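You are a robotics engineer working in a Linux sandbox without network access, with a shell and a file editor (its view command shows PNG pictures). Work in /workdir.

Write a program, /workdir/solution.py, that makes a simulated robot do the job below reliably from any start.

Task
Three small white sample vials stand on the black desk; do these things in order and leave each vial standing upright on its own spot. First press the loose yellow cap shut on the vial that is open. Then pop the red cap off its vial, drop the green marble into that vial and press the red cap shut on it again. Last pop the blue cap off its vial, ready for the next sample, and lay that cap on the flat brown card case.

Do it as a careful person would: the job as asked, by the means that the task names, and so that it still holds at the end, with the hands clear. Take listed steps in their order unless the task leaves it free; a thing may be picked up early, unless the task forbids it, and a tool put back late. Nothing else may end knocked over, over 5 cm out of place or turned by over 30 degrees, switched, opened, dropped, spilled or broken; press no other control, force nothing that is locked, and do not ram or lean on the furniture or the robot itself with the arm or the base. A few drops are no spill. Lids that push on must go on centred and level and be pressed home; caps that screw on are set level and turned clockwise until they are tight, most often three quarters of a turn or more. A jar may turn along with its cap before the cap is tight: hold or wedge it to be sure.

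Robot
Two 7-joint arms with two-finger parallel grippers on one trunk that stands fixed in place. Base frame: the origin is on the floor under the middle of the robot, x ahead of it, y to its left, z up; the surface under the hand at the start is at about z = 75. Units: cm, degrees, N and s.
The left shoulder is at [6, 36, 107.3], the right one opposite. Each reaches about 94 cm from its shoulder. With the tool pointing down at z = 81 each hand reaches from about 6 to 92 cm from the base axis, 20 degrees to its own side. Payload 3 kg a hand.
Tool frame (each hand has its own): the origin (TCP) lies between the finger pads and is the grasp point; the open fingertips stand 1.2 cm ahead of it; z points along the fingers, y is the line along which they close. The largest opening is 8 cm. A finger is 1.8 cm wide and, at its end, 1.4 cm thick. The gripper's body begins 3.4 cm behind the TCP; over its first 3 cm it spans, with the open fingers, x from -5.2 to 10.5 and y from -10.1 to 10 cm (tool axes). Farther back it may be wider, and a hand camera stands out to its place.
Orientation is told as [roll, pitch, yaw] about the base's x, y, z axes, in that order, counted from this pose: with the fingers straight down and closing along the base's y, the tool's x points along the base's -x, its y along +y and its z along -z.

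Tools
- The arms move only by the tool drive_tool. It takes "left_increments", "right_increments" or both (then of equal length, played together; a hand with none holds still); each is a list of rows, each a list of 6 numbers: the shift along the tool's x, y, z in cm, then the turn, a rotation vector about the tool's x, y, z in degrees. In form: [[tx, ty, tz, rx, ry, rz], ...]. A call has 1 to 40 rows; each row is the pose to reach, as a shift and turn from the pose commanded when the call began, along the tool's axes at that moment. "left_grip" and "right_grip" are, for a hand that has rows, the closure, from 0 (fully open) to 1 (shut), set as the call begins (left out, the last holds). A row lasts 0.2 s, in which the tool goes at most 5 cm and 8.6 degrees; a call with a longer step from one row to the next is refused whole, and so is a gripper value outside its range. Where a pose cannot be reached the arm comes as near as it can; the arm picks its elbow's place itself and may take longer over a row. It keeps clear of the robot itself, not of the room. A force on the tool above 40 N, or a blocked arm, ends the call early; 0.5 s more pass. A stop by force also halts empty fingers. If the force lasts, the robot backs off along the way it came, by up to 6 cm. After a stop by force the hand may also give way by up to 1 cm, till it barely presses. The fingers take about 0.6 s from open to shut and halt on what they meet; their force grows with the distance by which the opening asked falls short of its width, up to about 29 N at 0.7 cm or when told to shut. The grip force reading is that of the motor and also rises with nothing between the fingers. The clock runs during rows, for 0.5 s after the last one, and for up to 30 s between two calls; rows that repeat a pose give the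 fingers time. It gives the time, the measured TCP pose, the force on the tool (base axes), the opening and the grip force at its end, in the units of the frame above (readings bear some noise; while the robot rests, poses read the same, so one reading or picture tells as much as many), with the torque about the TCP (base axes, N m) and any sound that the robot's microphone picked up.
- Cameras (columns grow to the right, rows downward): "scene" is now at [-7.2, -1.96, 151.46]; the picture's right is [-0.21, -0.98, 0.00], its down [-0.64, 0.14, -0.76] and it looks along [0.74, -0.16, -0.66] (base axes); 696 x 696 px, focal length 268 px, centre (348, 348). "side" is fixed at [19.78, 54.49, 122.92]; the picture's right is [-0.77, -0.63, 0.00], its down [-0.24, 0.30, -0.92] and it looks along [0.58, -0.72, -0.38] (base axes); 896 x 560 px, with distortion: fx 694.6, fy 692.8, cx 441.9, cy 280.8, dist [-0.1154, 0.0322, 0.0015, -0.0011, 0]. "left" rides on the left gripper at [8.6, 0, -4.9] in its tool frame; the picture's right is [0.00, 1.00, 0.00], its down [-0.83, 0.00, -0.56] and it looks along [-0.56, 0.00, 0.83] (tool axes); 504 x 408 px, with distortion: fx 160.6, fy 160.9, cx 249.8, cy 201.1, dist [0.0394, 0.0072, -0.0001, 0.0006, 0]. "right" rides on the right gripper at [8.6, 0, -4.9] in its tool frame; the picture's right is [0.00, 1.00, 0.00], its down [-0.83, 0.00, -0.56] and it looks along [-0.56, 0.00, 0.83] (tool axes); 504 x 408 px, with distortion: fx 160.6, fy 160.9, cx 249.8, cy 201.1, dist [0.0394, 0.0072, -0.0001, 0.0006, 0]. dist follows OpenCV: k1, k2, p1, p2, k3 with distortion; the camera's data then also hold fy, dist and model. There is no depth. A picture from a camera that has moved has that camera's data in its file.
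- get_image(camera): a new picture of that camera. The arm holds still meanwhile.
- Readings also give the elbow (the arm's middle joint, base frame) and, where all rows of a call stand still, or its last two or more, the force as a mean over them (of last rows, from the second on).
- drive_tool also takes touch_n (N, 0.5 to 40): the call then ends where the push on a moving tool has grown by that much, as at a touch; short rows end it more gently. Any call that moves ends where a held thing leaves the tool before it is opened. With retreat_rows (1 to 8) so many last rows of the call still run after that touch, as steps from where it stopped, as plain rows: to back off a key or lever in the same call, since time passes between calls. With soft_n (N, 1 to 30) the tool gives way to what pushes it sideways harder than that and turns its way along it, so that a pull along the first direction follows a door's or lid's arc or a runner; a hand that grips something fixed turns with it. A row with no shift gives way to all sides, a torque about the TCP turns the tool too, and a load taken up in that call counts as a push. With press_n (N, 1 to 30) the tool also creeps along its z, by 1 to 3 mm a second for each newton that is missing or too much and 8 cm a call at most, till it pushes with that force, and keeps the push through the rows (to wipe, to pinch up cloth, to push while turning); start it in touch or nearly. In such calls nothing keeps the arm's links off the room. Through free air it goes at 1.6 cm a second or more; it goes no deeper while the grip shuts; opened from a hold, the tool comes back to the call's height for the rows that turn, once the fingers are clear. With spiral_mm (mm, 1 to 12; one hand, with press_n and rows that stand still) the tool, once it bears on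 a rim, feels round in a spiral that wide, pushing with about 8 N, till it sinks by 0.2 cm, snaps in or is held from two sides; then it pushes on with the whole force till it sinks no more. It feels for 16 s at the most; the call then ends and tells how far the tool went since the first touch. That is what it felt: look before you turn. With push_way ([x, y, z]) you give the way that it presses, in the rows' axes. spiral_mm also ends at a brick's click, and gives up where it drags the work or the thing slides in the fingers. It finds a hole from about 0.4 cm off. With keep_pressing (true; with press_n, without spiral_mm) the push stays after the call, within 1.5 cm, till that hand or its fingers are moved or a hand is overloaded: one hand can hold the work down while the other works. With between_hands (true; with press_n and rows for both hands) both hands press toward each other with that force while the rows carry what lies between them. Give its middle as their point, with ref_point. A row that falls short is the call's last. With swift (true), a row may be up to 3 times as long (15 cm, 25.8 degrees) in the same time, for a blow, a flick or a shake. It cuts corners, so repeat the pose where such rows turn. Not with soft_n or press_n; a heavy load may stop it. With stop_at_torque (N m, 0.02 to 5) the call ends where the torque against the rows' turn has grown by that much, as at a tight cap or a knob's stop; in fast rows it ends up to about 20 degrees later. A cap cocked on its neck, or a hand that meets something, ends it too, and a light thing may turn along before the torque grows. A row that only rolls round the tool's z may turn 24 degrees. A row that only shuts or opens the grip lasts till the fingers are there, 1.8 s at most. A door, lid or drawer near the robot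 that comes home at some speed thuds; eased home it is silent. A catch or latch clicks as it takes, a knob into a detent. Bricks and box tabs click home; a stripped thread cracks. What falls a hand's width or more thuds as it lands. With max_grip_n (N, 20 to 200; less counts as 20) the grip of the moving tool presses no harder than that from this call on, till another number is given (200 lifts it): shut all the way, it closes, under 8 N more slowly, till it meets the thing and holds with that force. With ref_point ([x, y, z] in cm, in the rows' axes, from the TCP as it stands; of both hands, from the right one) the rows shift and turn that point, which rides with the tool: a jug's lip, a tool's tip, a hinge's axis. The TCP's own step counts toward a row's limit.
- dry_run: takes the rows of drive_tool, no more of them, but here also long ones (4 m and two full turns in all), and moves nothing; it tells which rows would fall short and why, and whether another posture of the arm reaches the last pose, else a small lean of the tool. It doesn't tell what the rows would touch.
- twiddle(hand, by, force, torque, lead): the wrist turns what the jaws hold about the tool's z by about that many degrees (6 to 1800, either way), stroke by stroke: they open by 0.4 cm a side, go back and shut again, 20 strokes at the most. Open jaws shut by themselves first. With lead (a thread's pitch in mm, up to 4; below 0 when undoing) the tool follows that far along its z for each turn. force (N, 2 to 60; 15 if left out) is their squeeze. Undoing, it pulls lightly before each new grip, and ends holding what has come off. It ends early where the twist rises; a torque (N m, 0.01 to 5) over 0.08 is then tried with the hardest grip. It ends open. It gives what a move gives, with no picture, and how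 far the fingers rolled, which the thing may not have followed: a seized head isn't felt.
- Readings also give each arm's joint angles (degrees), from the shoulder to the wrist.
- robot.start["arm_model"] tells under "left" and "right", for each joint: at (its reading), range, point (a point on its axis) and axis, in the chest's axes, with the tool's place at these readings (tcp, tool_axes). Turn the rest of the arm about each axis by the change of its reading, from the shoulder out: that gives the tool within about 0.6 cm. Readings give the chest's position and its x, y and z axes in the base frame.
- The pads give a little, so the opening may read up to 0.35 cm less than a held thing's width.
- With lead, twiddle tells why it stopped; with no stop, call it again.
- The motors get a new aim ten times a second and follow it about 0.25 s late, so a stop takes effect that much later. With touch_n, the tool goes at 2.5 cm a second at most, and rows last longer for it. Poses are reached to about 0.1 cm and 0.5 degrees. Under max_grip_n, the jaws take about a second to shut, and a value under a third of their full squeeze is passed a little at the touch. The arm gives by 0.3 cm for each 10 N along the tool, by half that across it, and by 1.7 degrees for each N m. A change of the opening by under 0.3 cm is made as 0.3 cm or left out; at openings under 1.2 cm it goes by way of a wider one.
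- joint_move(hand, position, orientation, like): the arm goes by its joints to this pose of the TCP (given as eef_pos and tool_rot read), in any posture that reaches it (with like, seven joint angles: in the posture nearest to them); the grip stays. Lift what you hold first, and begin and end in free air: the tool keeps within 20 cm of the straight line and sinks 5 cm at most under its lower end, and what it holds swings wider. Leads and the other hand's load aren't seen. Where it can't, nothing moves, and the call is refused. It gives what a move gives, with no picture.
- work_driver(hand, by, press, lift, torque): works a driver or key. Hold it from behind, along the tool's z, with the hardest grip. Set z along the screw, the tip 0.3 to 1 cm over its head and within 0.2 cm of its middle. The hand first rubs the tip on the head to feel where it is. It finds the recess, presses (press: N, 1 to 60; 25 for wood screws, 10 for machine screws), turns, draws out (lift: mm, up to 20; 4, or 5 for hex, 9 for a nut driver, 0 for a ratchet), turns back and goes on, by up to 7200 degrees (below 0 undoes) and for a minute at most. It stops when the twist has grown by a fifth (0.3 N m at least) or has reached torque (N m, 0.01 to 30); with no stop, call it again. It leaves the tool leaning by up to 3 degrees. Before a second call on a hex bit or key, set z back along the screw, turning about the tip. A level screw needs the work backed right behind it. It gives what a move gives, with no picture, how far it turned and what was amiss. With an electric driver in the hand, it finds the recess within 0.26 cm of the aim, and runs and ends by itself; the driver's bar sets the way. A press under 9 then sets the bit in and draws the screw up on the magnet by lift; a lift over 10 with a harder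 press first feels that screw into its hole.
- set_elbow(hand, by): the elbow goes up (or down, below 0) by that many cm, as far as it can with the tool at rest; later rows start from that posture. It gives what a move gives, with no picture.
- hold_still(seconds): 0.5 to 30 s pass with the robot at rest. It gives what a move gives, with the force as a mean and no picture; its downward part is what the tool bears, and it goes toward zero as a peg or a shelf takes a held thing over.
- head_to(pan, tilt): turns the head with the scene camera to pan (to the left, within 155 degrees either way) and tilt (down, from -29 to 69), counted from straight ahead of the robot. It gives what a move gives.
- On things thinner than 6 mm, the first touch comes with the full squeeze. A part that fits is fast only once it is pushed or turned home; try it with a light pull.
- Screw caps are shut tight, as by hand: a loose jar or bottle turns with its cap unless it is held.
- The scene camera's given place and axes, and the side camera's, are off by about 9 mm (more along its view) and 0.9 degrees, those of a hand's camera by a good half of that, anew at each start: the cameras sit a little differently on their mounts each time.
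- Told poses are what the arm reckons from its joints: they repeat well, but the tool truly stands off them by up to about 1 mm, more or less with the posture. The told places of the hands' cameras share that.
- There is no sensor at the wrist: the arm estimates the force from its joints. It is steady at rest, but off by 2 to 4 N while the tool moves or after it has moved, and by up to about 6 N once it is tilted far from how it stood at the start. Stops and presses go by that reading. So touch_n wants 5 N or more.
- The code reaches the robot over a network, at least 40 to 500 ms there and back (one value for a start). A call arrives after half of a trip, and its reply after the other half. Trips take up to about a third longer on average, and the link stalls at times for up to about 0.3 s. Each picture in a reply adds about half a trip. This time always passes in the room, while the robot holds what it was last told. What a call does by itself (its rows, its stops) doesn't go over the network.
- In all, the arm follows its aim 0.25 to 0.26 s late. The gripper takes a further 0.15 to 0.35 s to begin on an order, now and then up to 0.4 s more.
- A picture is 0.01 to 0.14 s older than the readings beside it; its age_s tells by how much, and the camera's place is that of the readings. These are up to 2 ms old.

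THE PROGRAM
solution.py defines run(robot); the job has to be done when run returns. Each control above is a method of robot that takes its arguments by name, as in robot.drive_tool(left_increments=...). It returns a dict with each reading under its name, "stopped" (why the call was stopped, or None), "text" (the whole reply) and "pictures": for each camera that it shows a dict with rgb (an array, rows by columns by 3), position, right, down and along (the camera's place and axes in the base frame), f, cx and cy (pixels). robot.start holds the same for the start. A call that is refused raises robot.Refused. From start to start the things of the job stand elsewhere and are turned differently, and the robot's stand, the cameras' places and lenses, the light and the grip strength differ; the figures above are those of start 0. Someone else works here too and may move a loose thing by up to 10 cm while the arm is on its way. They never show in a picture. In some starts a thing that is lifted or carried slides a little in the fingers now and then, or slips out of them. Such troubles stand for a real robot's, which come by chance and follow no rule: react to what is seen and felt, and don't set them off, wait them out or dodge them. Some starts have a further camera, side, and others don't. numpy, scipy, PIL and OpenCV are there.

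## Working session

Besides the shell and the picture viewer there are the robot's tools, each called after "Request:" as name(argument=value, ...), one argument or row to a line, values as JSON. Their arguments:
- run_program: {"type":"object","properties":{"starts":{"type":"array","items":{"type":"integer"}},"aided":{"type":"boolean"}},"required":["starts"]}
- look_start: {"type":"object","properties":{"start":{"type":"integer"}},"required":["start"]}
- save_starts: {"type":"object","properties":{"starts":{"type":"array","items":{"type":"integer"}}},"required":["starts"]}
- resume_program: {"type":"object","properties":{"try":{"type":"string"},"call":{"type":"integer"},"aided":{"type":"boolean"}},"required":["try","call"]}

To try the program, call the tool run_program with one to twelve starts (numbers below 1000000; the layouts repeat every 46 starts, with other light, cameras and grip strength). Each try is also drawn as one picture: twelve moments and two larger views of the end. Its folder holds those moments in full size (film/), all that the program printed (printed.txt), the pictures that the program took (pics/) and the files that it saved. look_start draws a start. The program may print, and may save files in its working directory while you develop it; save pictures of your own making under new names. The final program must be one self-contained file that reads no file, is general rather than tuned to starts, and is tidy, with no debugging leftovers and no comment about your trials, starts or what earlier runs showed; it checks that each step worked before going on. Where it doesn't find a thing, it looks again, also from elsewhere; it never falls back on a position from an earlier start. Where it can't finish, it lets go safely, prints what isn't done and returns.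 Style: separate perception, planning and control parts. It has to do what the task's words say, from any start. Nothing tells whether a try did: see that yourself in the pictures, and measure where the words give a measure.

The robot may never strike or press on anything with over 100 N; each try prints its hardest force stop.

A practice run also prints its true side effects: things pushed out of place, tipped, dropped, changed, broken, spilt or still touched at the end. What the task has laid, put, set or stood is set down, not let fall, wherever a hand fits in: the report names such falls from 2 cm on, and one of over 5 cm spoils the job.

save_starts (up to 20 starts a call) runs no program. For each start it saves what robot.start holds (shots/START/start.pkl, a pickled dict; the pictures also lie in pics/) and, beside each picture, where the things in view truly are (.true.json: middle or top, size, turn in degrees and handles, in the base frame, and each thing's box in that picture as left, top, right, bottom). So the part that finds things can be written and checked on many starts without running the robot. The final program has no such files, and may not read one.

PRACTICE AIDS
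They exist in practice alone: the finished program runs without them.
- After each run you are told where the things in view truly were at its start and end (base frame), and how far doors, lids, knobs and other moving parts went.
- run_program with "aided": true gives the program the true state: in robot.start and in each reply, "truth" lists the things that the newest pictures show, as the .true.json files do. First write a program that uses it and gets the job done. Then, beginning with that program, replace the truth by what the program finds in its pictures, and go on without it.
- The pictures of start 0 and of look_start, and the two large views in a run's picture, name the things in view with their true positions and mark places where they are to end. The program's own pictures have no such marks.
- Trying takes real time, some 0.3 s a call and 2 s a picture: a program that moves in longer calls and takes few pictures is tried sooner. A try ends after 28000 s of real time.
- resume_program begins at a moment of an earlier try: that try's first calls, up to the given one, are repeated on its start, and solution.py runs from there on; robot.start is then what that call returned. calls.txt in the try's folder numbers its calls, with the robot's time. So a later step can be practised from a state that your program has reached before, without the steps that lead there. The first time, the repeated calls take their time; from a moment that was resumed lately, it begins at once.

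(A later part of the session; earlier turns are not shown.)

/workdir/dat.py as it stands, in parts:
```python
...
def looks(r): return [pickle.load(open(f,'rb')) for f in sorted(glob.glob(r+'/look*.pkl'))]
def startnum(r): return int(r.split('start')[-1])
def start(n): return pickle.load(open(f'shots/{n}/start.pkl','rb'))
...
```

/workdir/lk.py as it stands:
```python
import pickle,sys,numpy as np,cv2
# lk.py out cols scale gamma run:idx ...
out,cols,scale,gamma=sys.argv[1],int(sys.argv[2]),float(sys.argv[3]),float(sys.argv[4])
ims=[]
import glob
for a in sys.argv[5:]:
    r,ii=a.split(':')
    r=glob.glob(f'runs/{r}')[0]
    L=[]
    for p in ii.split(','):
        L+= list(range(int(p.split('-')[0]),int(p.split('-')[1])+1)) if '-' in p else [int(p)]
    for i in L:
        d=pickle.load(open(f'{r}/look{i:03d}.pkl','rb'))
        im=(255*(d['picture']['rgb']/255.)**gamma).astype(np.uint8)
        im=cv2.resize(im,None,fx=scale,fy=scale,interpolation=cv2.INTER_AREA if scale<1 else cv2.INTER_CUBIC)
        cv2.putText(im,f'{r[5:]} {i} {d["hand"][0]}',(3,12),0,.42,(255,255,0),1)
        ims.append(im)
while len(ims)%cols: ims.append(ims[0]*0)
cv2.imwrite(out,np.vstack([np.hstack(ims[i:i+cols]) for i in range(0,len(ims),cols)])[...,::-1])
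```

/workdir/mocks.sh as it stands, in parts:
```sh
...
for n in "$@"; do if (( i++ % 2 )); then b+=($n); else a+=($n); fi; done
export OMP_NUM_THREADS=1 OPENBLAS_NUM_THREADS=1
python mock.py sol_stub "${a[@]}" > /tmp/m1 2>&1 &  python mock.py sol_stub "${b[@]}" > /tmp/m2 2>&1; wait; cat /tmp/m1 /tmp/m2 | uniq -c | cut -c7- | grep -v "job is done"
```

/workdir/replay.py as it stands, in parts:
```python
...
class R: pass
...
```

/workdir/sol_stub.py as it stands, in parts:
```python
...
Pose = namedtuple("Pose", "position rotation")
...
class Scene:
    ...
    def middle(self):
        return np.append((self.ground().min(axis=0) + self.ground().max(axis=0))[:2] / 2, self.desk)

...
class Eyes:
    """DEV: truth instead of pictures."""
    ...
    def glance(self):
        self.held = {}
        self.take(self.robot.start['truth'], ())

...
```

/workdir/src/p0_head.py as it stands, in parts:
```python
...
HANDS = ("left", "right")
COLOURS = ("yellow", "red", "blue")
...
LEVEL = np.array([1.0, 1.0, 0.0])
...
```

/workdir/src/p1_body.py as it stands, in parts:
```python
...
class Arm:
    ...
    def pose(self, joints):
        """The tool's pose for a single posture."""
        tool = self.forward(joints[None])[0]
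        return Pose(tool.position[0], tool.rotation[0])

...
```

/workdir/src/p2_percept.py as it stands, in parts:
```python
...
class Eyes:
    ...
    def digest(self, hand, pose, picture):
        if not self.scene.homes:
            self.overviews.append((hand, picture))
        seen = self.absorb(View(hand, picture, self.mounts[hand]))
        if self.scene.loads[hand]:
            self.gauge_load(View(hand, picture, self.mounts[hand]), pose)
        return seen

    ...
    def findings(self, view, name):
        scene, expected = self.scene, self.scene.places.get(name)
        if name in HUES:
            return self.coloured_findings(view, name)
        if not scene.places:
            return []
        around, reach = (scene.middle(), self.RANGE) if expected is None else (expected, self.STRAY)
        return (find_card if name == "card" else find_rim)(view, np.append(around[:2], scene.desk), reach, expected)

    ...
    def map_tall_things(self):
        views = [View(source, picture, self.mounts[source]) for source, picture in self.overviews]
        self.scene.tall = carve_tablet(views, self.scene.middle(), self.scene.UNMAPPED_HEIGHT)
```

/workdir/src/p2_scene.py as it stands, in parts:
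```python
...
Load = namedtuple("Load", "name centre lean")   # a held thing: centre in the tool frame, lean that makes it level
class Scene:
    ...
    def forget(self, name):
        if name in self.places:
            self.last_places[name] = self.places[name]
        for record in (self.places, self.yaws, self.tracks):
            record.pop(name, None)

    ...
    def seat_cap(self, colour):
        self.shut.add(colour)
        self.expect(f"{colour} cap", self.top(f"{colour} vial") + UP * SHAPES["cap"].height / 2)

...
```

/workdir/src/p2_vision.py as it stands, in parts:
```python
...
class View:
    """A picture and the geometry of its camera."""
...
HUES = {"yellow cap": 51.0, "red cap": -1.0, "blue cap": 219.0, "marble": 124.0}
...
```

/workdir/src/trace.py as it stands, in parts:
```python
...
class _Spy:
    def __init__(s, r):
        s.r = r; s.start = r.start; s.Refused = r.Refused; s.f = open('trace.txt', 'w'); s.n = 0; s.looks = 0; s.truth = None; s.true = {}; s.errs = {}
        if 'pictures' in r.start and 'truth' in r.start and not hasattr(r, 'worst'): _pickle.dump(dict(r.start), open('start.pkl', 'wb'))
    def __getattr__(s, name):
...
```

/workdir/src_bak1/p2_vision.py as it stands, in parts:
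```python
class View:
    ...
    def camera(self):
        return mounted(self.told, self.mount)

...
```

```bash
cd /workdir && grep -v "^call.*stops so far" runs/014_start13/printed.txt | cut -c1-250; grep -n -B6 -A12 "passed its limit" runs/014_start13/trace.txt | cut -c1-190
```

```text
call 130 drop_marble/pick/approach/ease/move stopped in row 5 (right hand): the force on the tool passed its limit at 40 N (the readings are from after the stop); the commande
Setback: a move was cut short (stopped in row 5 (right hand): the force on the tool passed its limit at 40 N (the readings are from after the stop); the commanded pose is now the measured one).
Setback: the red cap is not where it was.
call 246 inspect/find/look_from/go/travel stopped (right hand): the force on the tool passed its limit at 63 N (the readings are from after the stop); the commanded pose is
A view is left out: a move was cut short (stopped (right hand): the force on the tool passed its limit at 63 N (the readings are from after the stop); the commanded pose is now the measured one).
The job is done.
pick r(-46,24); put r(-55,24); h7; pop l(-85,58) r(85,64); put r(108,40); h6; pick r(23,40); pick r(23,40); put r(24,33); h7; pick l(125,0); pick r(108,24); put r(99,24); h7; pop l(-45,58) r(120,64); put r(34,51); put r(34,51); h6
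calls 259 robot time 412.7 cpu 46
150-126 210.3 drop_marble/pick/approach/go/travel ('r', [87.75, -1.02, 83.05], [0.8, -0.6, 1.2], 3.65, 0.1) [-1  0  2  0 -5  0  3]
151-127 drop_marble/pick/approach/drift/spied/look/look image 24 right
152-    card [76.1  -3.06 75.6 ] marble [88.09 -0.81 75.8 ]
153-128 213.6 drop_marble/pick/approach/ease/move ('r', [87.74, -0.96, 78.55], [1.8, -0.8, 2.5], 3.65, 0.0) [  24   82   -1   42    2   16 -181]
154-129 drop_marble/pick/approach/drift/spied/look/look image 25 right
155-    marble [88.06 -0.83 75.8 ]
156:130 215.9 drop_marble/pick/approach/ease/move ('r', [87.76, -1.03, 76.53], [1.7, 0.2, 1.8], 3.64, 0.1) [  24   89   -1   32    1   19 -181] stops so far: 1, the hardest at 40 N stopped i
157-131 217.8 <module>/recover/back_out/move ('r', [87.71, -0.95, 82.97], [0.9, -0.6, 0.4], 3.65, 0.0) [  23   74    0   51    0   15 -180] stops so far: 1, the hardest at 40 N
158-132 <module>/recover/spied/look/look image 26 right
159-    marble [88.06 -0.81 75.8 ]
160-133 220.2 drop_marble/pick/approach/go/travel ('r', [87.7, -0.91, 83.02], [1.4, 0.0, 0.5], 3.65, 0.0) [-2  0  4  0 -7  0  4] stops so far: 1, the hardest at 40 N
161-134 drop_marble/pick/approach/drift/spied/look/look image 27 right
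162-    card [76.11 -3.03 75.6 ] marble [88.07 -0.8  75.8 ]
163-135 223.5 drop_marble/pick/approach/ease/move ('r', [87.75, -0.99, 78.57], [0.6, -1.0, 1.8], 3.65, 0.1) [  23   82    0   42    0   16 -180] stops so far: 1, the hardest at 40 N
164-136 drop_marble/pick/approach/drift/spied/look/look image 28 right
165-    marble [88.07 -0.82 75.8 ]
166-137 225.5 drop_marble/pick/approach/ease/move ('r', [87.75, -0.97, 76.58], [0.5, -0.3, 2.2], 3.65, 0.0) [  23   90    0   31   -1   19 -180] stops so far: 1, the hardest at 40 N
167-138 drop_marble/pick/approach/drift/spied/look/look image 29 right
168-    marble [88.06 -0.82 75.8 ]
--
291-241 382.4 open_vial/set_down/let_go/grip ('r', [76.01, -3.19, 78.04], [-0.2, -1.3, 0.9], 4.64, 0.0) [ 30  58  -1  76 135   7  42] stops so far: 1, the hardest at 40 N
292-242 384.1 open_vial/set_down/let_go/back_out/move ('r', [72.91, -5.12, 80.54], [0.8, -1.4, 1.9], 4.64, 0.0) [ 31  49  -4  88 142  11  36] stops so far: 1, the hardest at 40 N
293-243 open_vial/set_down/let_go/spied/look/look image 50 right
294-    blue cap [76.16 -3.1  76.65] card [76.09 -3.   75.6 ] red cap [71.57  6.46 79.45]
295-244 386.3 inspect/find/look_from/go/travel ('r', [69.87, -6.38, 89.94], [0.7, -1.1, 0.0], 4.64, 0.2) [-1  0  1  0  1 -1 -1] stops so far: 1, the hardest at 40 N
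296-245 388.4 inspect/find/look_from/go/travel ('r', [65.68, -8.41, 98.42], [0.6, -1.3, 1.7], 4.64, 0.1) [ 0  0  0  0  1  0 -1] stops so far: 1, the hardest at 40 N
297:246 390.0 inspect/find/look_from/go/travel ('r', [57.73, -13.83, 87.1], [1.8, -1.5, 1.1], 4.64, 0.0) [-3 -1  3 -1 -1 -1 -2] stops so far: 2, the hardest at 63 N stopped (right hand): the
298-247 392.1 inspect/find/look_from/go/travel ('r', [65.73, -2.94, 90.18], [0.6, -2.5, 0.2], 4.64, 0.1) [-1  0  1  0 -1  0  1] stops so far: 2, the hardest at 63 N
299-248 393.9 inspect/find/look_from/go/travel ('r', [65.3, -0.11, 89.11], [0.4, -1.3, 0.4], 4.64, 0.1) [-1  0  1  0 -1  0  0] stops so far: 2, the hardest at 63 N
300-249 395.7 inspect/find/look_from/go/travel ('r', [65.88, -9.61, 87.05], [-0.3, 0.6, 0.6], 4.64, 0.0) [0 0 1 0 0 0 0] stops so far: 2, the hardest at 63 N
301-250 inspect/find/look_from/spied/look/look image 51 right
302-    blue cap [76.16 -3.09 76.65] blue vial [64.03 -1.78 77.  ] card [76.09 -3.   75.6 ] yellow cap [ 62.91 -11.83  79.45]
303-251 398.9 inspect/find/look_from/go/travel ('r', [65.22, -4.43, 88.07], [-0.3, -1.2, 0.5], 4.64, 0.0) [-1  0  2  0 -1  0  1] stops so far: 2, the hardest at 63 N
304-252 400.9 inspect/find/look_from/go/travel ('r', [63.93, -0.48, 91.07], [0.7, 0.5, 0.9], 4.64, 0.0) [-2  0  2  0 -2  0  1] stops so far: 2, the hardest at 63 N
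305-253 403.1 inspect/find/look_from/go/travel ('r', [61.89, 2.21, 95.45], [0.8, -1.4, 0.6], 4.64, 0.1) [ 1  0 -1  0  3  0 -2] stops so far: 2, the hardest at 63 N
306-254 405.2 inspect/find/look_from/go/travel ('r', [65.13, 4.44, 85.41], [1.4, -1.3, 0.6], 4.64, 0.1) [-2 -1  1  1 -6 -1  5] stops so far: 2, the hardest at 63 N
307-255 inspect/find/look_from/spied/look/look image 52 right
308-    blue cap [76.15 -3.1  76.65] card [76.09 -3.   75.6 ] red cap [71.52  6.42 79.45]
309-256 407.6 park_both/park/go/travel ('r', [61.79, 2.13, 95.36], [0.1, -0.2, 0.9], 4.64, 0.1) [-3 -1  2  0 -4  0  3] stops so far: 2, the hardest at 63 N
```

```bash
cd /workdir && cat replay.py dat.py e10.py; python lk.py v/a.png 5 0.62 0.7 014_start13:0-9
```

```text
import sys,time
src=''.join(open('src/'+f).read() for f in ('p0_head.py','p1_body.py','p2_vision.py','p2_scene.py','p2_percept.py','p3_plan.py'))
exec(compile(src,'cat.py','exec')); open('v/cat.py','w').write(src)
from dat import *
class R: pass
def replay(r,verbose=False,upto=999):
    L=looks(r); rob=R(); rob.start=pickle.load(open(r+'/start.pkl','rb')) if glob.glob(r+'/start.pkl') else start(startnum(r)); e=Eyes(rob); sc=e.scene; t0=time.process_time()
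    e.glance(); true={}; errs={}; log=[]
    for i,d in enumerate(L[:upto]):
        if i==d.get('nsurvey',8): e.map_tall_things(); sc.homes=dict(sc.places)
        true.update(d['got']); h=d['hand']; pose=Pose(*d['pose'])
        for c in COLOURS:
            if c in d['shut'] and c not in sc.shut: sc.seat_cap(c); sc.loads[h]=None
            if c not in d['shut'] and c in sc.shut: sc.shut.remove(c)
        if d['load'] and not sc.loads[h]:
            ld=Load(*d['load']); sc.loads[h]=ld._replace(centre=ld.centre+np.random.randn(3)*.05); sc.forget(ld.name)
        if not d['load']:
            for k in HANDS:
                if sc.loads[k]:
                    n=sc.loads[k].name; sc.loads[k]=None
                    if n!='marble' and n in d['got']: sc.expect(n,true[n]+np.random.randn(3)*.1*LEVEL)
        seen=e.digest(h,pose,d['picture'])
        cam=d['picture']['position']
        # the target: nearest to the line under the TCP
        tg=min((n for n in true if not(sc.loads[h] and sc.loads[h].name==n) and not('vial' in n and n.split()[0] in sc.shut)),key=lambda n:np.linalg.norm(true[n]-pose.position))
        close=np.linalg.norm(true[tg]-pose.position)<10 and i>=8
        msg=''
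        if close:
            if tg in seen:
                er=np.linalg.norm(sc.places[tg]-true[tg]); errs.setdefault(tg.split()[-1],[]).append(er)
                if er>(.2 if tg!='card' else .5): msg+=f' target {tg} err {(sc.places[tg]-true[tg]).round(2)} yaw {sc.yaws.get(tg)}'
            elif not(d['load'] and L[i-1]['load']): msg+=f' MISSED {tg}'
        if sc.loads[h] and sc.loads[h].name in d['got']:
            v=pose.position+pose.rotation@sc.loads[h].centre-d['got'][sc.loads[h].name]; errs.setdefault('load',[]).append(np.linalg.norm(v[:2]))
            if np.linalg.norm(v[:2])>.2: msg+=f' load err {v.round(2)}'
        for n in seen:
            if n in d['got'] and i>=7 and np.linalg.norm(sc.places[n]-true[n])>(.6 if n!='card' else 1): msg+=f' OFF {n} {(sc.places[n]-true[n]).round(1)}'
            if n in HUES and n in sc.yaws: msg+=f' EDGE {n} {sc.yaws[n]}'
        if i==7: msg+=' survey '+' '.join('%s %.2f'%(n,np.linalg.norm(sc.places[n]-true[n])) if n in sc.places else n+' NONE' for n in sorted(true))
        if verbose: msg+=' '+str(sorted(seen))
        if msg: log.append(f'  {i}{h[0]}{msg}')
    print(r[5:],'cpu %.0f'%(time.process_time()-t0),{k:'%.2f/%.2f'%(np.mean(v),np.max(v)) for k,v in errs.items()},*[e.mounts[h].round(2) for h in HANDS]); print('\n'.join(log),flush=True)
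    return e
if __name__=='__main__':
    for r in ([x for a in sys.argv[1:] for x in sorted(glob.glob('runs/'+a))] or RUNS): replay(r)
import pickle,glob,json,numpy as np,cv2
RUNS=sorted(glob.glob('runs/011_start0')+glob.glob('runs/012_start*'))
def looks(r): return [pickle.load(open(f,'rb')) for f in sorted(glob.glob(r+'/look*.pkl'))]
def startnum(r): return int(r.split('start')[-1])
def start(n): return pickle.load(open(f'shots/{n}/start.pkl','rb'))
def proj(p,X):
    R=np.array([p['right'],p['down'],p['along']]); c=(np.atleast_2d(X)-p['position'])@R.T
    K=np.array([[p['f'],0,p['cx']],[0,p.get('fy',p['f']),p['cy']],[0,0,1]])
    return cv2.projectPoints(c,np.zeros(3),np.zeros(3),K,np.array(p.get('dist',[0]*5),float))[0][:,0],c[:,2]
from replay import *
rows=[]
for r in ([x for a in sys.argv[1:] for x in sorted(glob.glob('runs/'+a))] or RUNS):
    ov,mounts,mid,tab=pickle.load(open(r+'/ov.pkl','rb')); t=time.time()
    V=carve_tablet([View(s,p,mounts[s]) for s,p in ov],mid,22)
    o=tab-[50.1,-26.8,85.1]; w=np.array([.515,.857,0]); n=np.array([.857,-.515,0]); a=np.radians(22); up=UP*np.cos(a)+n*np.sin(a); c=np.array([50.1,-26.8,85.3])+o-.5*n
    T=np.array([c+a*w+b*up for a in np.linspace(-13.4,13.4,14) for b in np.linspace(-10.3,10.3,10)])
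    ims=[]
    for A,B in ((w,n),(w,-UP),(n,-UP)):
        im=np.zeros((160,300 if A is w else 260,3),np.uint8)
        for P in V: cv2.circle(im,(int(im.shape[1]/2+6*(P-tab)@A),int(80+6*(P-tab)@B)),6,(255,255,255),-1)
        for P in T: cv2.circle(im,(int(im.shape[1]/2+6*(P-tab)@A),int(80+6*(P-tab)@B)),1,(0,0,255),-1)
        im[-1]=im[:,-1]=90; ims.append(im)
    rows.append(np.hstack(ims)); far=np.linalg.norm(V-tab,axis=1)>22
    print(r,len(V),far.sum(),'%.1f'%(time.time()-t))
cv2.imwrite('v/a.png',np.vstack(rows))
```

View /workdir/v/a.png

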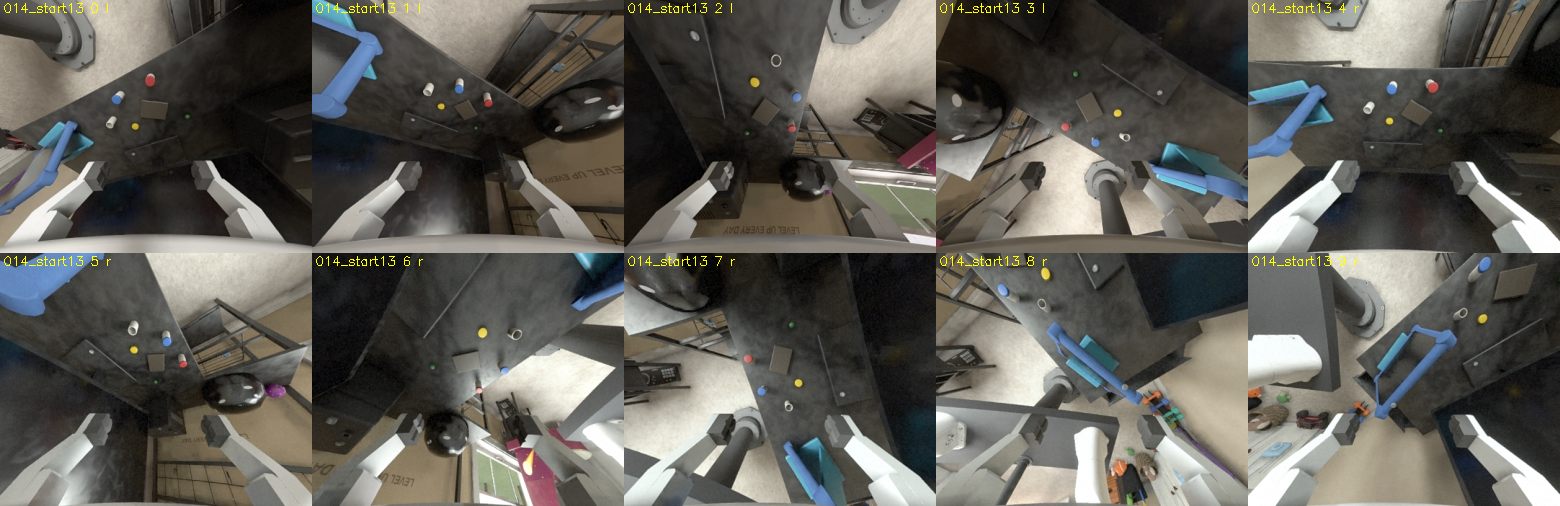

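```bash
cd /workdir && cat > tmap.py <<'E'
from replay import *
def survey(r):
    L=looks(r); rob=R(); rob.start=pickle.load(open(r+'/start.pkl','rb')); e=Eyes(rob); e.glance()
    for d in L:
        if d['mapped']: break
        e.digest(d['hand'],Pose(*d['pose']),d['picture'])
    tab=np.array([t for t in rob.start['truth'] if t['name']=='tablet'][0]['centre'])
    return e,tab
if __name__=='__main__':
  for r in [x for a in sys.argv[1:] for x in sorted(glob.glob('runs/'+a))]:
    e,tab=survey(r); pickle.dump((e.overviews,e.mounts,e.scene.middle(),tab),open(r+'/ov.pkl','wb'))
E
export OMP_NUM_THREADS=1; (python tmap.py '013*' '014_start1[0-3]' & python tmap.py '014_start1[4-9]' '014_start2*'; wait); python e10.py '013_start6' '014_start1[0-5]'
```

```text
Traceback (most recent call last):
  File "/workdir/tmap.py", line 11, in <module>
    e,tab=survey(r); pickle.dump((e.overviews,e.mounts,e.scene.middle(),tab),open(r+'/ov.pkl','wb'))
          ~~~~~~^^^
  File "/workdir/tmap.py", line 3, in survey
    L=looks(r); rob=R(); rob.start=pickle.load(open(r+'/start.pkl','rb')); e=Eyes(rob); e.glance()
                                               ~~~~^^^^^^^^^^^^^^^^^^^^^
FileNotFoundError: [Errno 2] No such file or directory: 'runs/014_start14/start.pkl'
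Traceback (most recent call last):
  File "/workdir/tmap.py", line 11, in <module>
    e,tab=survey(r); pickle.dump((e.overviews,e.mounts,e.scene.middle(),tab),open(r+'/ov.pkl','wb'))
          ~~~~~~^^^
  File "/workdir/tmap.py", line 3, in survey
    L=looks(r); rob=R(); rob.start=pickle.load(open(r+'/start.pkl','rb')); e=Eyes(rob); e.glance()
                                               ~~~~^^^^^^^^^^^^^^^^^^^^^
FileNotFoundError: [Errno 2] No such file or directory: 'runs/013_start6/start.pkl'
Traceback (most recent call last):
  File "/workdir/e10.py", line 4, in <module>
    ov,mounts,mid,tab=pickle.load(open(r+'/ov.pkl','rb')); t=time.time()
                                  ~~~~^^^^^^^^^^^^^^^^^^
FileNotFoundError: [Errno 2] No such file or directory: 'runs/013_start6/ov.pkl'
```

View /workdir/v/a.png

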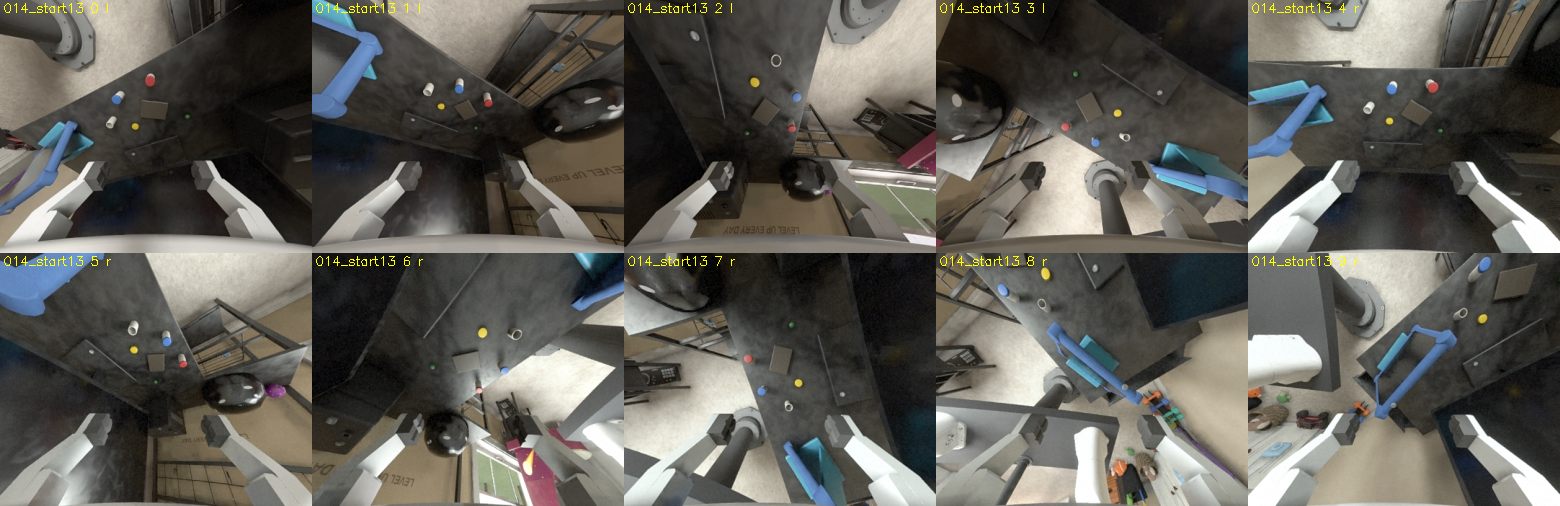

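```bash
cd /workdir && sed -i "s/if 'pictures' in r.start and 'truth' in r.start and not hasattr(r, 'worst'): _pickle/if type(r).__name__ != 'Mock': _pickle/" src/trace.py && python - <<'E'
s=open('/workdir/tmap.py').read()
s=s.replace("rob.start=pickle.load(open(r+'/start.pkl','rb'))","rob.start=pickle.load(open(r+'/start.pkl','rb')) if glob.glob(r+'/start.pkl') else start(startnum(r))")
s=s.replace("[t for t in rob.start['truth'] if t['name']=='tablet']","[t for d in L[:10] for t in d['truth'] if t['name']=='tablet']")
open('/workdir/tmap.py','w').write(s)
E
export OMP_NUM_THREADS=1; (python tmap.py '013*' '014_start1[0-3]' & python tmap.py '014_start1[4-9]' '014_start2*'; wait); python e10.py '013_start6' '014_start1[0-5]'
```

```text
runs/013_start6 443 0 0.3
runs/014_start10 300 0 0.3
runs/014_start11 213 0 0.3
runs/014_start12 395 0 0.3
runs/014_start13 125 0 0.3
runs/014_start14 421 0 0.3
runs/014_start15 437 0 0.3
```

View /workdir/v/a.png

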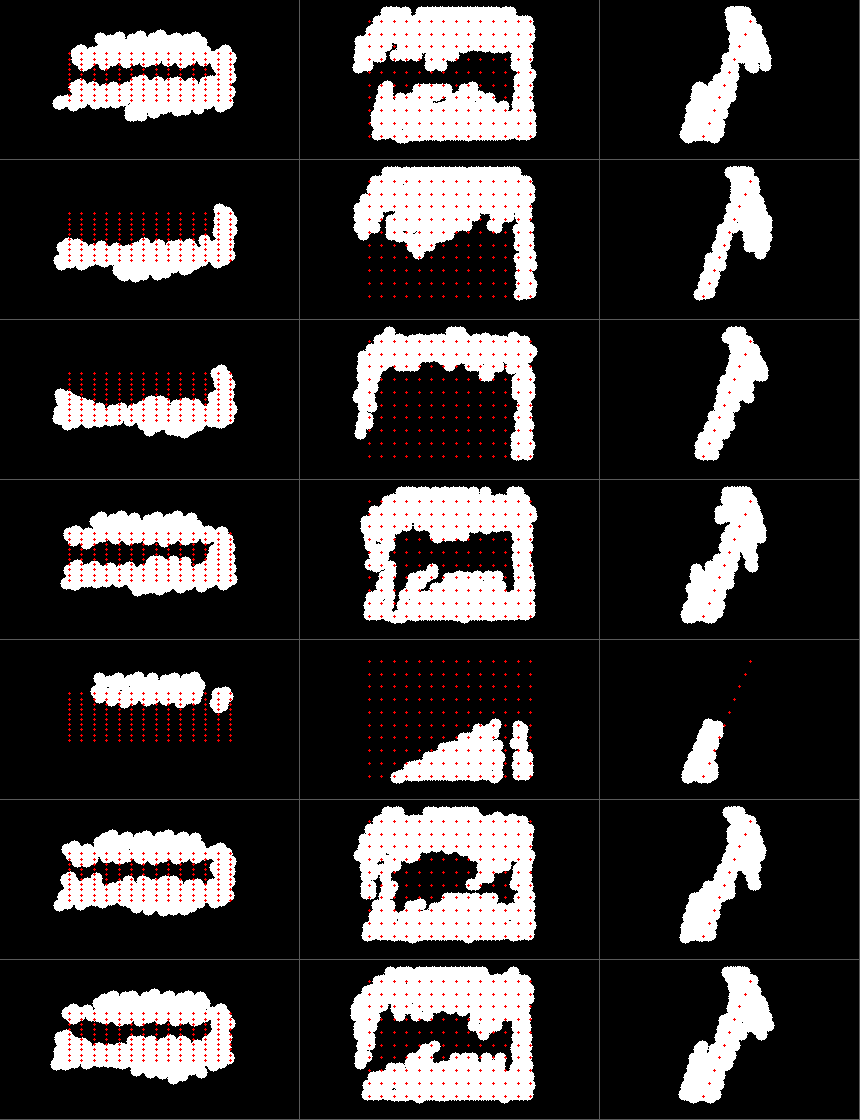

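```bash
cd /workdir && for n in 11 12 13 14 18; do echo == $n; grep -A1 image runs/014_start$n/trace.txt | grep -v '^--' | paste - - | grep -B1 "recover" | cut -c1-230 | head -4; done; grep -v " off \[" runs/014_start18/printed.txt | head; head -20 runs/014_start20/printed.txt
```

```text
== 11
153 close_vial/pick/approach/drift/spied/look/look image 32 left	   
155 <module>/recover/spied/look/look image 33 left	    blue cap [67.57 -5.18 79.45] red cap [70.86  0.7  75.45]
== 12
55 close_vial/pick/approach/drift/spied/look/look image 12 right	   
57 <module>/recover/spied/look/look image 13 right	   
--
93 close_vial/let_go/spied/look/look image 20 left	    blue cap [63.98 -1.68 79.45] yellow cap [ 63.03 -12.21  79.45]
== 13
129 drop_marble/pick/approach/drift/spied/look/look image 25 right	    marble [88.06 -0.83 75.8 ]
132 <module>/recover/spied/look/look image 26 right	    marble [88.06 -0.81 75.8 ]
--
162 close_vial/pick/approach/drift/spied/look/look image 34 left	    red vial [71.56  6.35 77.  ]
== 14
55 close_vial/pick/approach/drift/spied/look/look image 12 right	   
57 <module>/recover/spied/look/look image 13 right	    yellow cap [ 71.35 -18.93  75.45] yellow vial [ 62.87 -18.87  77.  ]
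== 18
215 open_vial/set_down/carry/drift/spied/look/look image 42 right	    load [-0.6   0.04  0.87]
219 recover/set_down/carry/spied/look/look image 43 right	    load [-0.62 -0.05  0.85]
223 recover/set_down/let_go/spied/look/look image 44 right	   
--
Setback: the card is not where it was.
Setback: the card is nowhere to be seen.
Setback: the card is nowhere to be seen.
Setback: the card is nowhere to be seen.
Setback: the card is nowhere to be seen.
Setback: the card is nowhere to be seen.
Setback: the card is nowhere to be seen.
Not done: lay the blue cap on the card case; see that the vials stand upright.
pick r(146,12); put r(173,12); h6; pop l(-85,58) r(85,64); put r(58,40); h6; pick l(-18,46); put l(-6,33); h7; pick r(58,40); put r(63,40); h7; pop l(-45,58) r(120,64); put r(-45,51); put r(-45,51); NOFERRY; put r(-20,46); h2
calls 556 robot time 939.5 cpu 109
look 17 card off [-14.8  17.8   0. ]
look 22 card off [-14.9  18.1   0. ]
call 113 open_vial/set_down/let_go/grip heard: thud
look 23 card off [-14.8  17.9   0. ]
look 24 card off [-14.8  17.7   0. ]
look 26 card off [-14.9  17.7   0. ]
look 27 card off [-14.9  17.8   0. ]
look 30 card off [-14.9  17.8   0. ]
look 31 card off [-14.9  17.8   0. ]
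look 32 card off [-14.9  17.8   0. ]
look 34 card off [-14.9  17.9   0. ]
look 35 card off [-14.9  17.8   0. ]
Setback: the red cap is nowhere to be seen.
look 36 card off [-14.9  17.8   0. ]
look 37 card off [-14.9  17.8   0. ]
look 38 card off [-14.9  17.8   0. ]
look 39 card off [-14.9  17.7   0. ]
look 40 card off [-15.   17.8  -0. ]
look 43 card off [-15.   17.8  -0. ]
look 44 card off [-15.   17.8  -0. ]
```

```bash
cd /workdir && python lk.py v/a.png 3 1 0.7 014_start11:31-32 014_start12:11-12 014_start13:34 014_start14:12 014_start18:42-44
```

```text
(no output)
```

View /workdir/v/a.png

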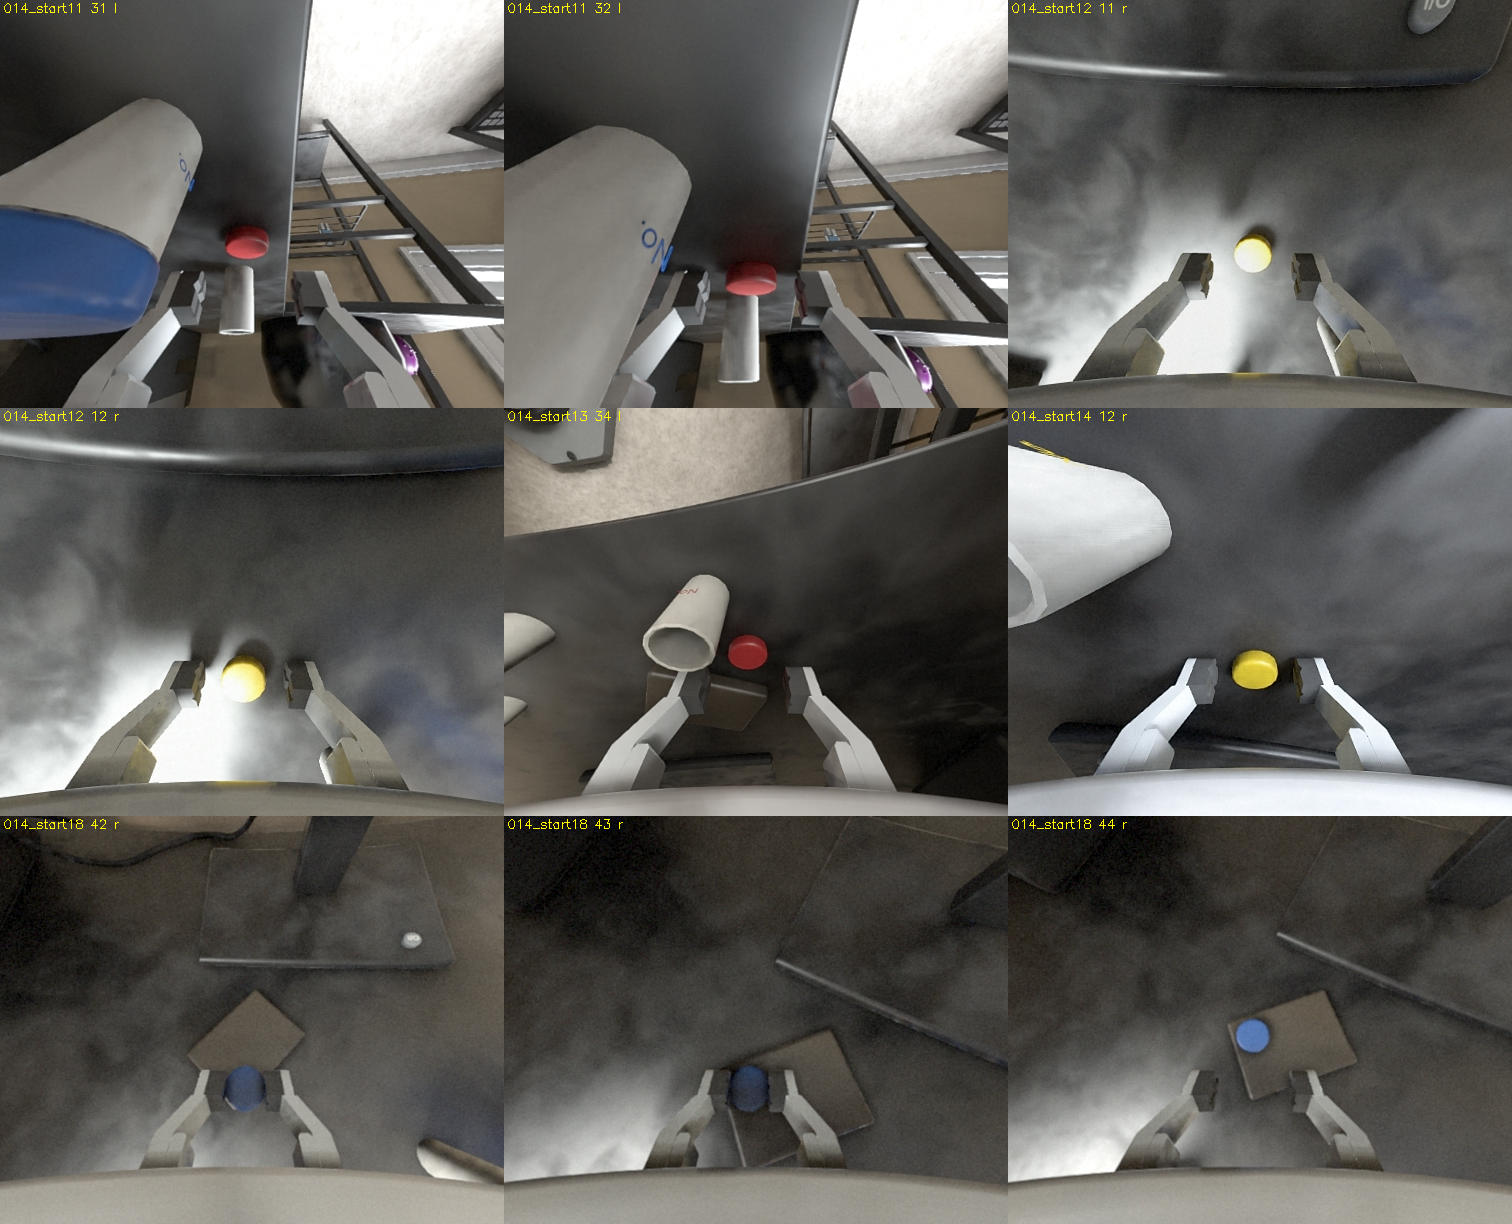

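```bash
cd /workdir && cat > replay.py <<'E'
"""replay.py runglob.. : recorded looks through Eyes, against truth"""
import sys,time,os
os.environ['OMP_NUM_THREADS']='1'; os.environ['OPENBLAS_NUM_THREADS']='1'
src=''.join(open('/workdir/src/'+f).read() for f in ('p0_head.py','p1_body.py','p2_vision.py','p2_scene.py','p2_percept.py','p3_plan.py'))
exec(compile(src,'cat.py','exec')); open('/workdir/v/cat.py','w').write(src)
from dat import *
cv2.setNumThreads(1); np.set_printoptions(suppress=True,precision=2,linewidth=200)
class R: pass
def runs(args): return [x for a in args for x in sorted(glob.glob('runs/'+a))]
def steps(r,upto=999):
    """yields (i, record, eyes) just before each look is digested; the caller digests"""
    L=looks(r); rob=R(); rob.start=pickle.load(open(r+'/start.pkl','rb')) if glob.glob(r+'/start.pkl') else start(startnum(r)); e=Eyes(rob); sc=e.scene
    e.glance(); prev={}
    for i,d in enumerate(L[:upto]):
        if d.get('mapped',i>=8) and not sc.homes: e.map_tall_things(); sc.homes=dict(sc.places)
        h=d['hand']
        for c in COLOURS:
            if c in d['shut'] and c not in sc.shut: sc.seat_cap(c); sc.loads[h]=None
            if c not in d['shut'] and c in sc.shut: sc.shut.remove(c)
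        if d['load'] and not sc.loads[h]:
            ld=Load(*d['load']); sc.loads[h]=ld; sc.forget(ld.name)
        if not d['load']:
            for k in HANDS:
                if sc.loads[k]: sc.last_places[sc.loads[k].name]=lastload; sc.loads[k]=None
        else: lastload=d['pose'][0]+d['pose'][1]@d['load'][1]
        if 'inspect' in d.get('where',''):
            for n in prev:
                if n not in d['before']: sc.forget(n)
        prev=d.get('est',{})
        yield i,d,e
def upto(r,k):
    for i,d,e in steps(r):
        if i==k: return d,e
        e.digest(d['hand'],Pose(*d['pose']),d['picture'])
def replay(r,verbose=False):
    t0=time.process_time(); true={}; errs={}; log=[]; was=None; surveyed=False
    for i,d,e in steps(r,60):
        sc=e.scene; h=d['hand']; pose=Pose(*d['pose']); true.update(d['got']); msg=''
        if sc.homes and not surveyed:
            surveyed=True; bad={n:np.linalg.norm(sc.places[n]-true[n]) if n in sc.places else 99 for n in true}
            msg+=''.join(' SURVEY %s %.2f'%(n,v) for n,v in bad.items() if v>(.6 if n=='card' else .35))
        seen=e.digest(h,pose,d['picture']); w=d.get('where','')
        cands=[n for n in true if not(sc.loads[h] and sc.loads[h].name==n) and not('vial' in n and n.split()[0] in sc.shut)]
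        tg=min(cands,key=lambda n:np.linalg.norm((true[n]-pose.position)*LEVEL)) if 'approach' in w or 'let_go' in w else None
        if 'let_go' in w and was: tg=was[0]
        if 'carry/drift' in w: tg='card' if 'set_down' in w else 'red vial' if d['load'][0]=='marble' else d['load'][0].split()[0]+' vial'
        if tg:
            if tg in seen:
                er=np.linalg.norm(sc.places[tg]-true[tg]); errs.setdefault(tg.split()[-1],[]).append(er)
                if er>(.22 if tg!='card' else .6): msg+=f' target {tg} err {(sc.places[tg]-true[tg]).round(2)}'
            else: msg+=f' MISSED {tg} ({w.split("/spied")[0]})'
        if sc.loads[h] and sc.loads[h].name in d['got']:
            v=pose.position+pose.rotation@sc.loads[h].centre-d['got'][sc.loads[h].name]; errs.setdefault('load',[]).append(np.linalg.norm(v[:2]))
            if np.linalg.norm(v[:2])>.22: msg+=f' load err {v.round(2)}'
        for n in seen:
            if n in d['got'] and sc.homes and np.linalg.norm(sc.places[n]-true[n])>(.6 if n!='card' else 1): msg+=f' OFF {n} {(sc.places[n]-true[n]).round(1)}'
            if n in HUES and n in sc.yaws: msg+=f' EDGE {n} {sc.yaws[n]}'
        was=d['load']
        if verbose: msg+=' '+str(sorted(seen))
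        if msg: log.append(f'  {i}{h[0]}{msg}')
    return '\n'.join([r[5:]+' cpu %.0f '%(time.process_time()-t0)+' '.join('%s %.2f/%.2f'%(k,np.mean(v),np.max(v)) for k,v in errs.items())]+log[:12])
if __name__=='__main__':
    import multiprocessing as mp
    for s in mp.Pool(2).imap(replay,runs(sys.argv[1:])): print(s,flush=True)
E
cat > why.py <<'E'
from replay import *
for a in sys.argv[1:]:
    r,k,name=a.split(':'); name=name.replace('_',' '); d,e=upto(runs([r])[0],int(k)); h=d['hand']; v=View(h,d['picture'],e.mounts[h])
    print(a,'expected',e.scene.places.get(name),'true',d['got'].get(name),'cam',v.camera.position,'mount',e.mounts[h])
    for f in sorted(e.findings(v,name),key=lambda f:-f.merit)[:4]: print('   ',f.centre,'%.2f'%f.merit,f.yaw)
E
python why.py 014_start11:32:red_cap 014_start12:12:yellow_cap 014_start13:34:red_cap 014_start14:12:yellow_cap 014_start18:42:card
```

```text
014_start11:32:red_cap expected [70.87  0.7  75.45] true [70.8  0.5 75.4] cam [63.85 -4.46 78.24] mount [ 0.12 -0.38  1.29 -0.22  0.16  0.09]
    [67.87 -1.56 76.3 ] 0.41 84.0
    [67.52 -1.36 76.3 ] 0.40 168.0
    [67.46 -1.37 76.3 ] 0.34 156.0
    [67.79 -1.57 76.3 ] 0.32 72.0
014_start12:12:yellow_cap expected [ 71.49 -12.24  75.45] true [ 71.4 -12.   75.4] cam [ 74.97 -16.15  84.06] mount [ 0.3   0.54  0.66  0.55 -0.2  -0.13]
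    [72.91 -5.83 76.3 ] 0.48 48.0
    [72.87 -5.88 76.3 ] 0.47 36.0
    [72.93 -5.8  76.3 ] 0.45 60.0
    [ 71.5  -12.2   75.45] 0.41 None
014_start13:34:red_cap expected [75.72  4.1  75.45] true [75.6  4.1 75.4] cam [71.23 11.31 82.92] mount [ 0.51 -0.    0.29  0.58 -0.13  0.5 ]
    [74.9   5.33 76.3 ] 0.62 96.0
    [74.94  5.31 76.3 ] 0.61 84.0
    [74.86  5.47 76.3 ] 0.54 120.0
    [74.88  5.43 76.3 ] 0.53 108.0
014_start14:12:yellow_cap expected [ 71.36 -18.94  75.45] true [ 71.4 -19.1  75.4] cam [ 64.24 -14.97  81.17] mount [ 0.24  0.32  0.34 -0.18 -0.21  0.42]
    [ 70.11 -17.92  76.3 ] 0.42 0.0
    [ 60.64 -19.36  76.3 ] 0.38 144.0
    [ 70.4  -18.05  76.3 ] 0.37 156.0
    [ 60.74 -19.5   76.3 ] 0.37 156.0
014_start18:42:card expected [79.02 -7.85 75.6 ] true [78.8 -7.7 75.6] cam [77.19 -6.69 90.7 ] mount [ 0.43 -0.12 -0.47 -0.04 -0.45  0.1 ]
    [80.03 -8.13 75.6 ] 0.80 163.4222781236167
    [80.03 -8.13 75.6 ] 0.77 163.42071920630406
```

```bash
cd /workdir && time python replay.py '013*' '014*' 2>&1 | cut -c1-200
```

```text
013_start6 cpu 15 cap 0.14/0.20 vial 0.12/0.20 load 0.12/0.22 marble 0.12/0.16 card 0.34/0.34
013_start7 cpu 19 cap 0.10/0.23 vial 0.11/0.15 load 0.11/0.22 marble 0.05/0.10 card 0.31/0.31
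  16r target red cap err [-0.11  0.19 -0.05]
  29l MISSED marble (drop_marble/let_go)
  49l load err [0.17 0.15 0.05]
013_start8 cpu 17 cap 0.13/0.19 vial 0.16/0.17 load 0.14/0.28 marble 0.10/0.13 card 0.11/0.11
  42r load err [-0.2   0.11 -0.06]
  43r load err [-0.23  0.16 -0.06]
013_start9 cpu 19 cap 0.10/0.15 vial 0.12/0.14 load 0.07/0.10 marble 0.08/0.12 card 0.37/0.37
014_start10 cpu 19 cap 0.13/0.27 vial 0.12/0.19 load 0.07/0.11 marble 0.17/0.20 card 0.28/0.28
  16r target red cap err [ 0.13  0.23 -0.05]
  17r target red cap err [ 0.12  0.18 -0.05]
  18r target red cap err [ 0.12  0.19 -0.05]
014_start11 cpu 28 cap 0.13/0.25 vial 0.19/0.23 load 0.09/0.15 marble 0.13/0.18 card 0.15/0.15
  30l target red cap err [0.07 0.23 0.05]
  32l MISSED red cap (close_vial/pick/approach/drift)
  37l target red vial err [0.08 0.21 0.  ]
014_start12 cpu 14 cap 0.13/0.26 vial 0.02/0.02 load 0.21/0.21
  11r target yellow cap err [ 0.09 -0.24  0.05]
  12r MISSED yellow cap (close_vial/pick/approach/drift)
014_start13 cpu 28 cap 0.12/0.19 vial 0.11/0.12 load 0.10/0.22 marble 0.11/0.13 card 0.25/0.25
  31r load err [-0.1  0.2  0. ]
  34l MISSED red cap (close_vial/pick/approach/drift)
014_start14 cpu 19 cap 0.17/0.26 vial 0.13/0.15 load 0.13/0.24 marble 0.17/0.19 card 0.11/0.11
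  12r MISSED yellow cap (close_vial/pick/approach/drift)
  20r target red cap err [-0.09  0.22 -0.05]
  26r load err [-0.07  0.23 -0.07]
  39r target red cap err [-0.15  0.15 -0.05]
  40r target blue cap err [-0.14  0.17 -0.05]
  48r target blue cap err [-0.13  0.22  0.05]
014_start15 cpu 21 cap 0.11/0.23 vial 0.16/0.24 load 0.14/0.22 marble 0.09/0.10 card 0.29/0.29
  27l target red vial err [-0.23  0.06  0.  ]
  29l MISSED marble (drop_marble/let_go)
  34r load err [-0.22  0.01 -0.05]
  45r target blue cap err [-0.15 -0.16  0.05]
014_start16 cpu 15 cap 0.10/0.17 vial 0.08/0.10 load 0.11/0.19 marble 0.05/0.08 card 0.25/0.25
014_start17 cpu 15 cap 0.13/0.20 vial 0.12/0.14 load 0.18/0.27 marble 0.10/0.11 card 0.20/0.20
  27r load err [-0.06  0.23  0.  ]
  34l load err [0.07 0.26 0.35]
  42r load err [-0.16  0.19  0.03]
014_start18 cpu 37 cap 0.12/0.18 vial 0.06/0.08 load 0.07/0.10 marble 0.04/0.06
  42r MISSED card (open_vial/set_down/carry/drift)
  54r EDGE blue cap 24.0
014_start19 cpu 24 cap 0.12/0.18 vial 0.07/0.09 load 0.11/0.17 marble 0.06/0.09 card 0.12/0.12
014_start20 cpu 28 cap 0.07/0.11 vial 0.12/0.12 load 0.11/0.12
  10r SURVEY card 23.30
  17r OFF card [-14.8  17.8   0. ]
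  22r OFF card [-14.9  18.1   0. ]
  23r MISSED red cap (open_vial/set_down/let_go) OFF card [-14.8  17.9   0. ]
  24r OFF card [-14.8  17.7   0. ]
  26l OFF card [-14.9  17.7   0. ]
  27l OFF card [-14.9  17.8   0. ]
  30l OFF card [-14.9  17.8   0. ]
  31l OFF card [-14.9  17.8   0. ]
  32r OFF card [-14.9  17.8   0. ]
  34r OFF card [-14.9  17.9   0. ]
  35r OFF card [-14.9  17.8   0. ]
014_start21 cpu 16 cap 0.10/0.15 vial 0.05/0.08 load 0.09/0.20 marble 0.05/0.09 card 0.30/0.30
real	2m54.671s
user	5m32.577s
sys	0m1.906s
```

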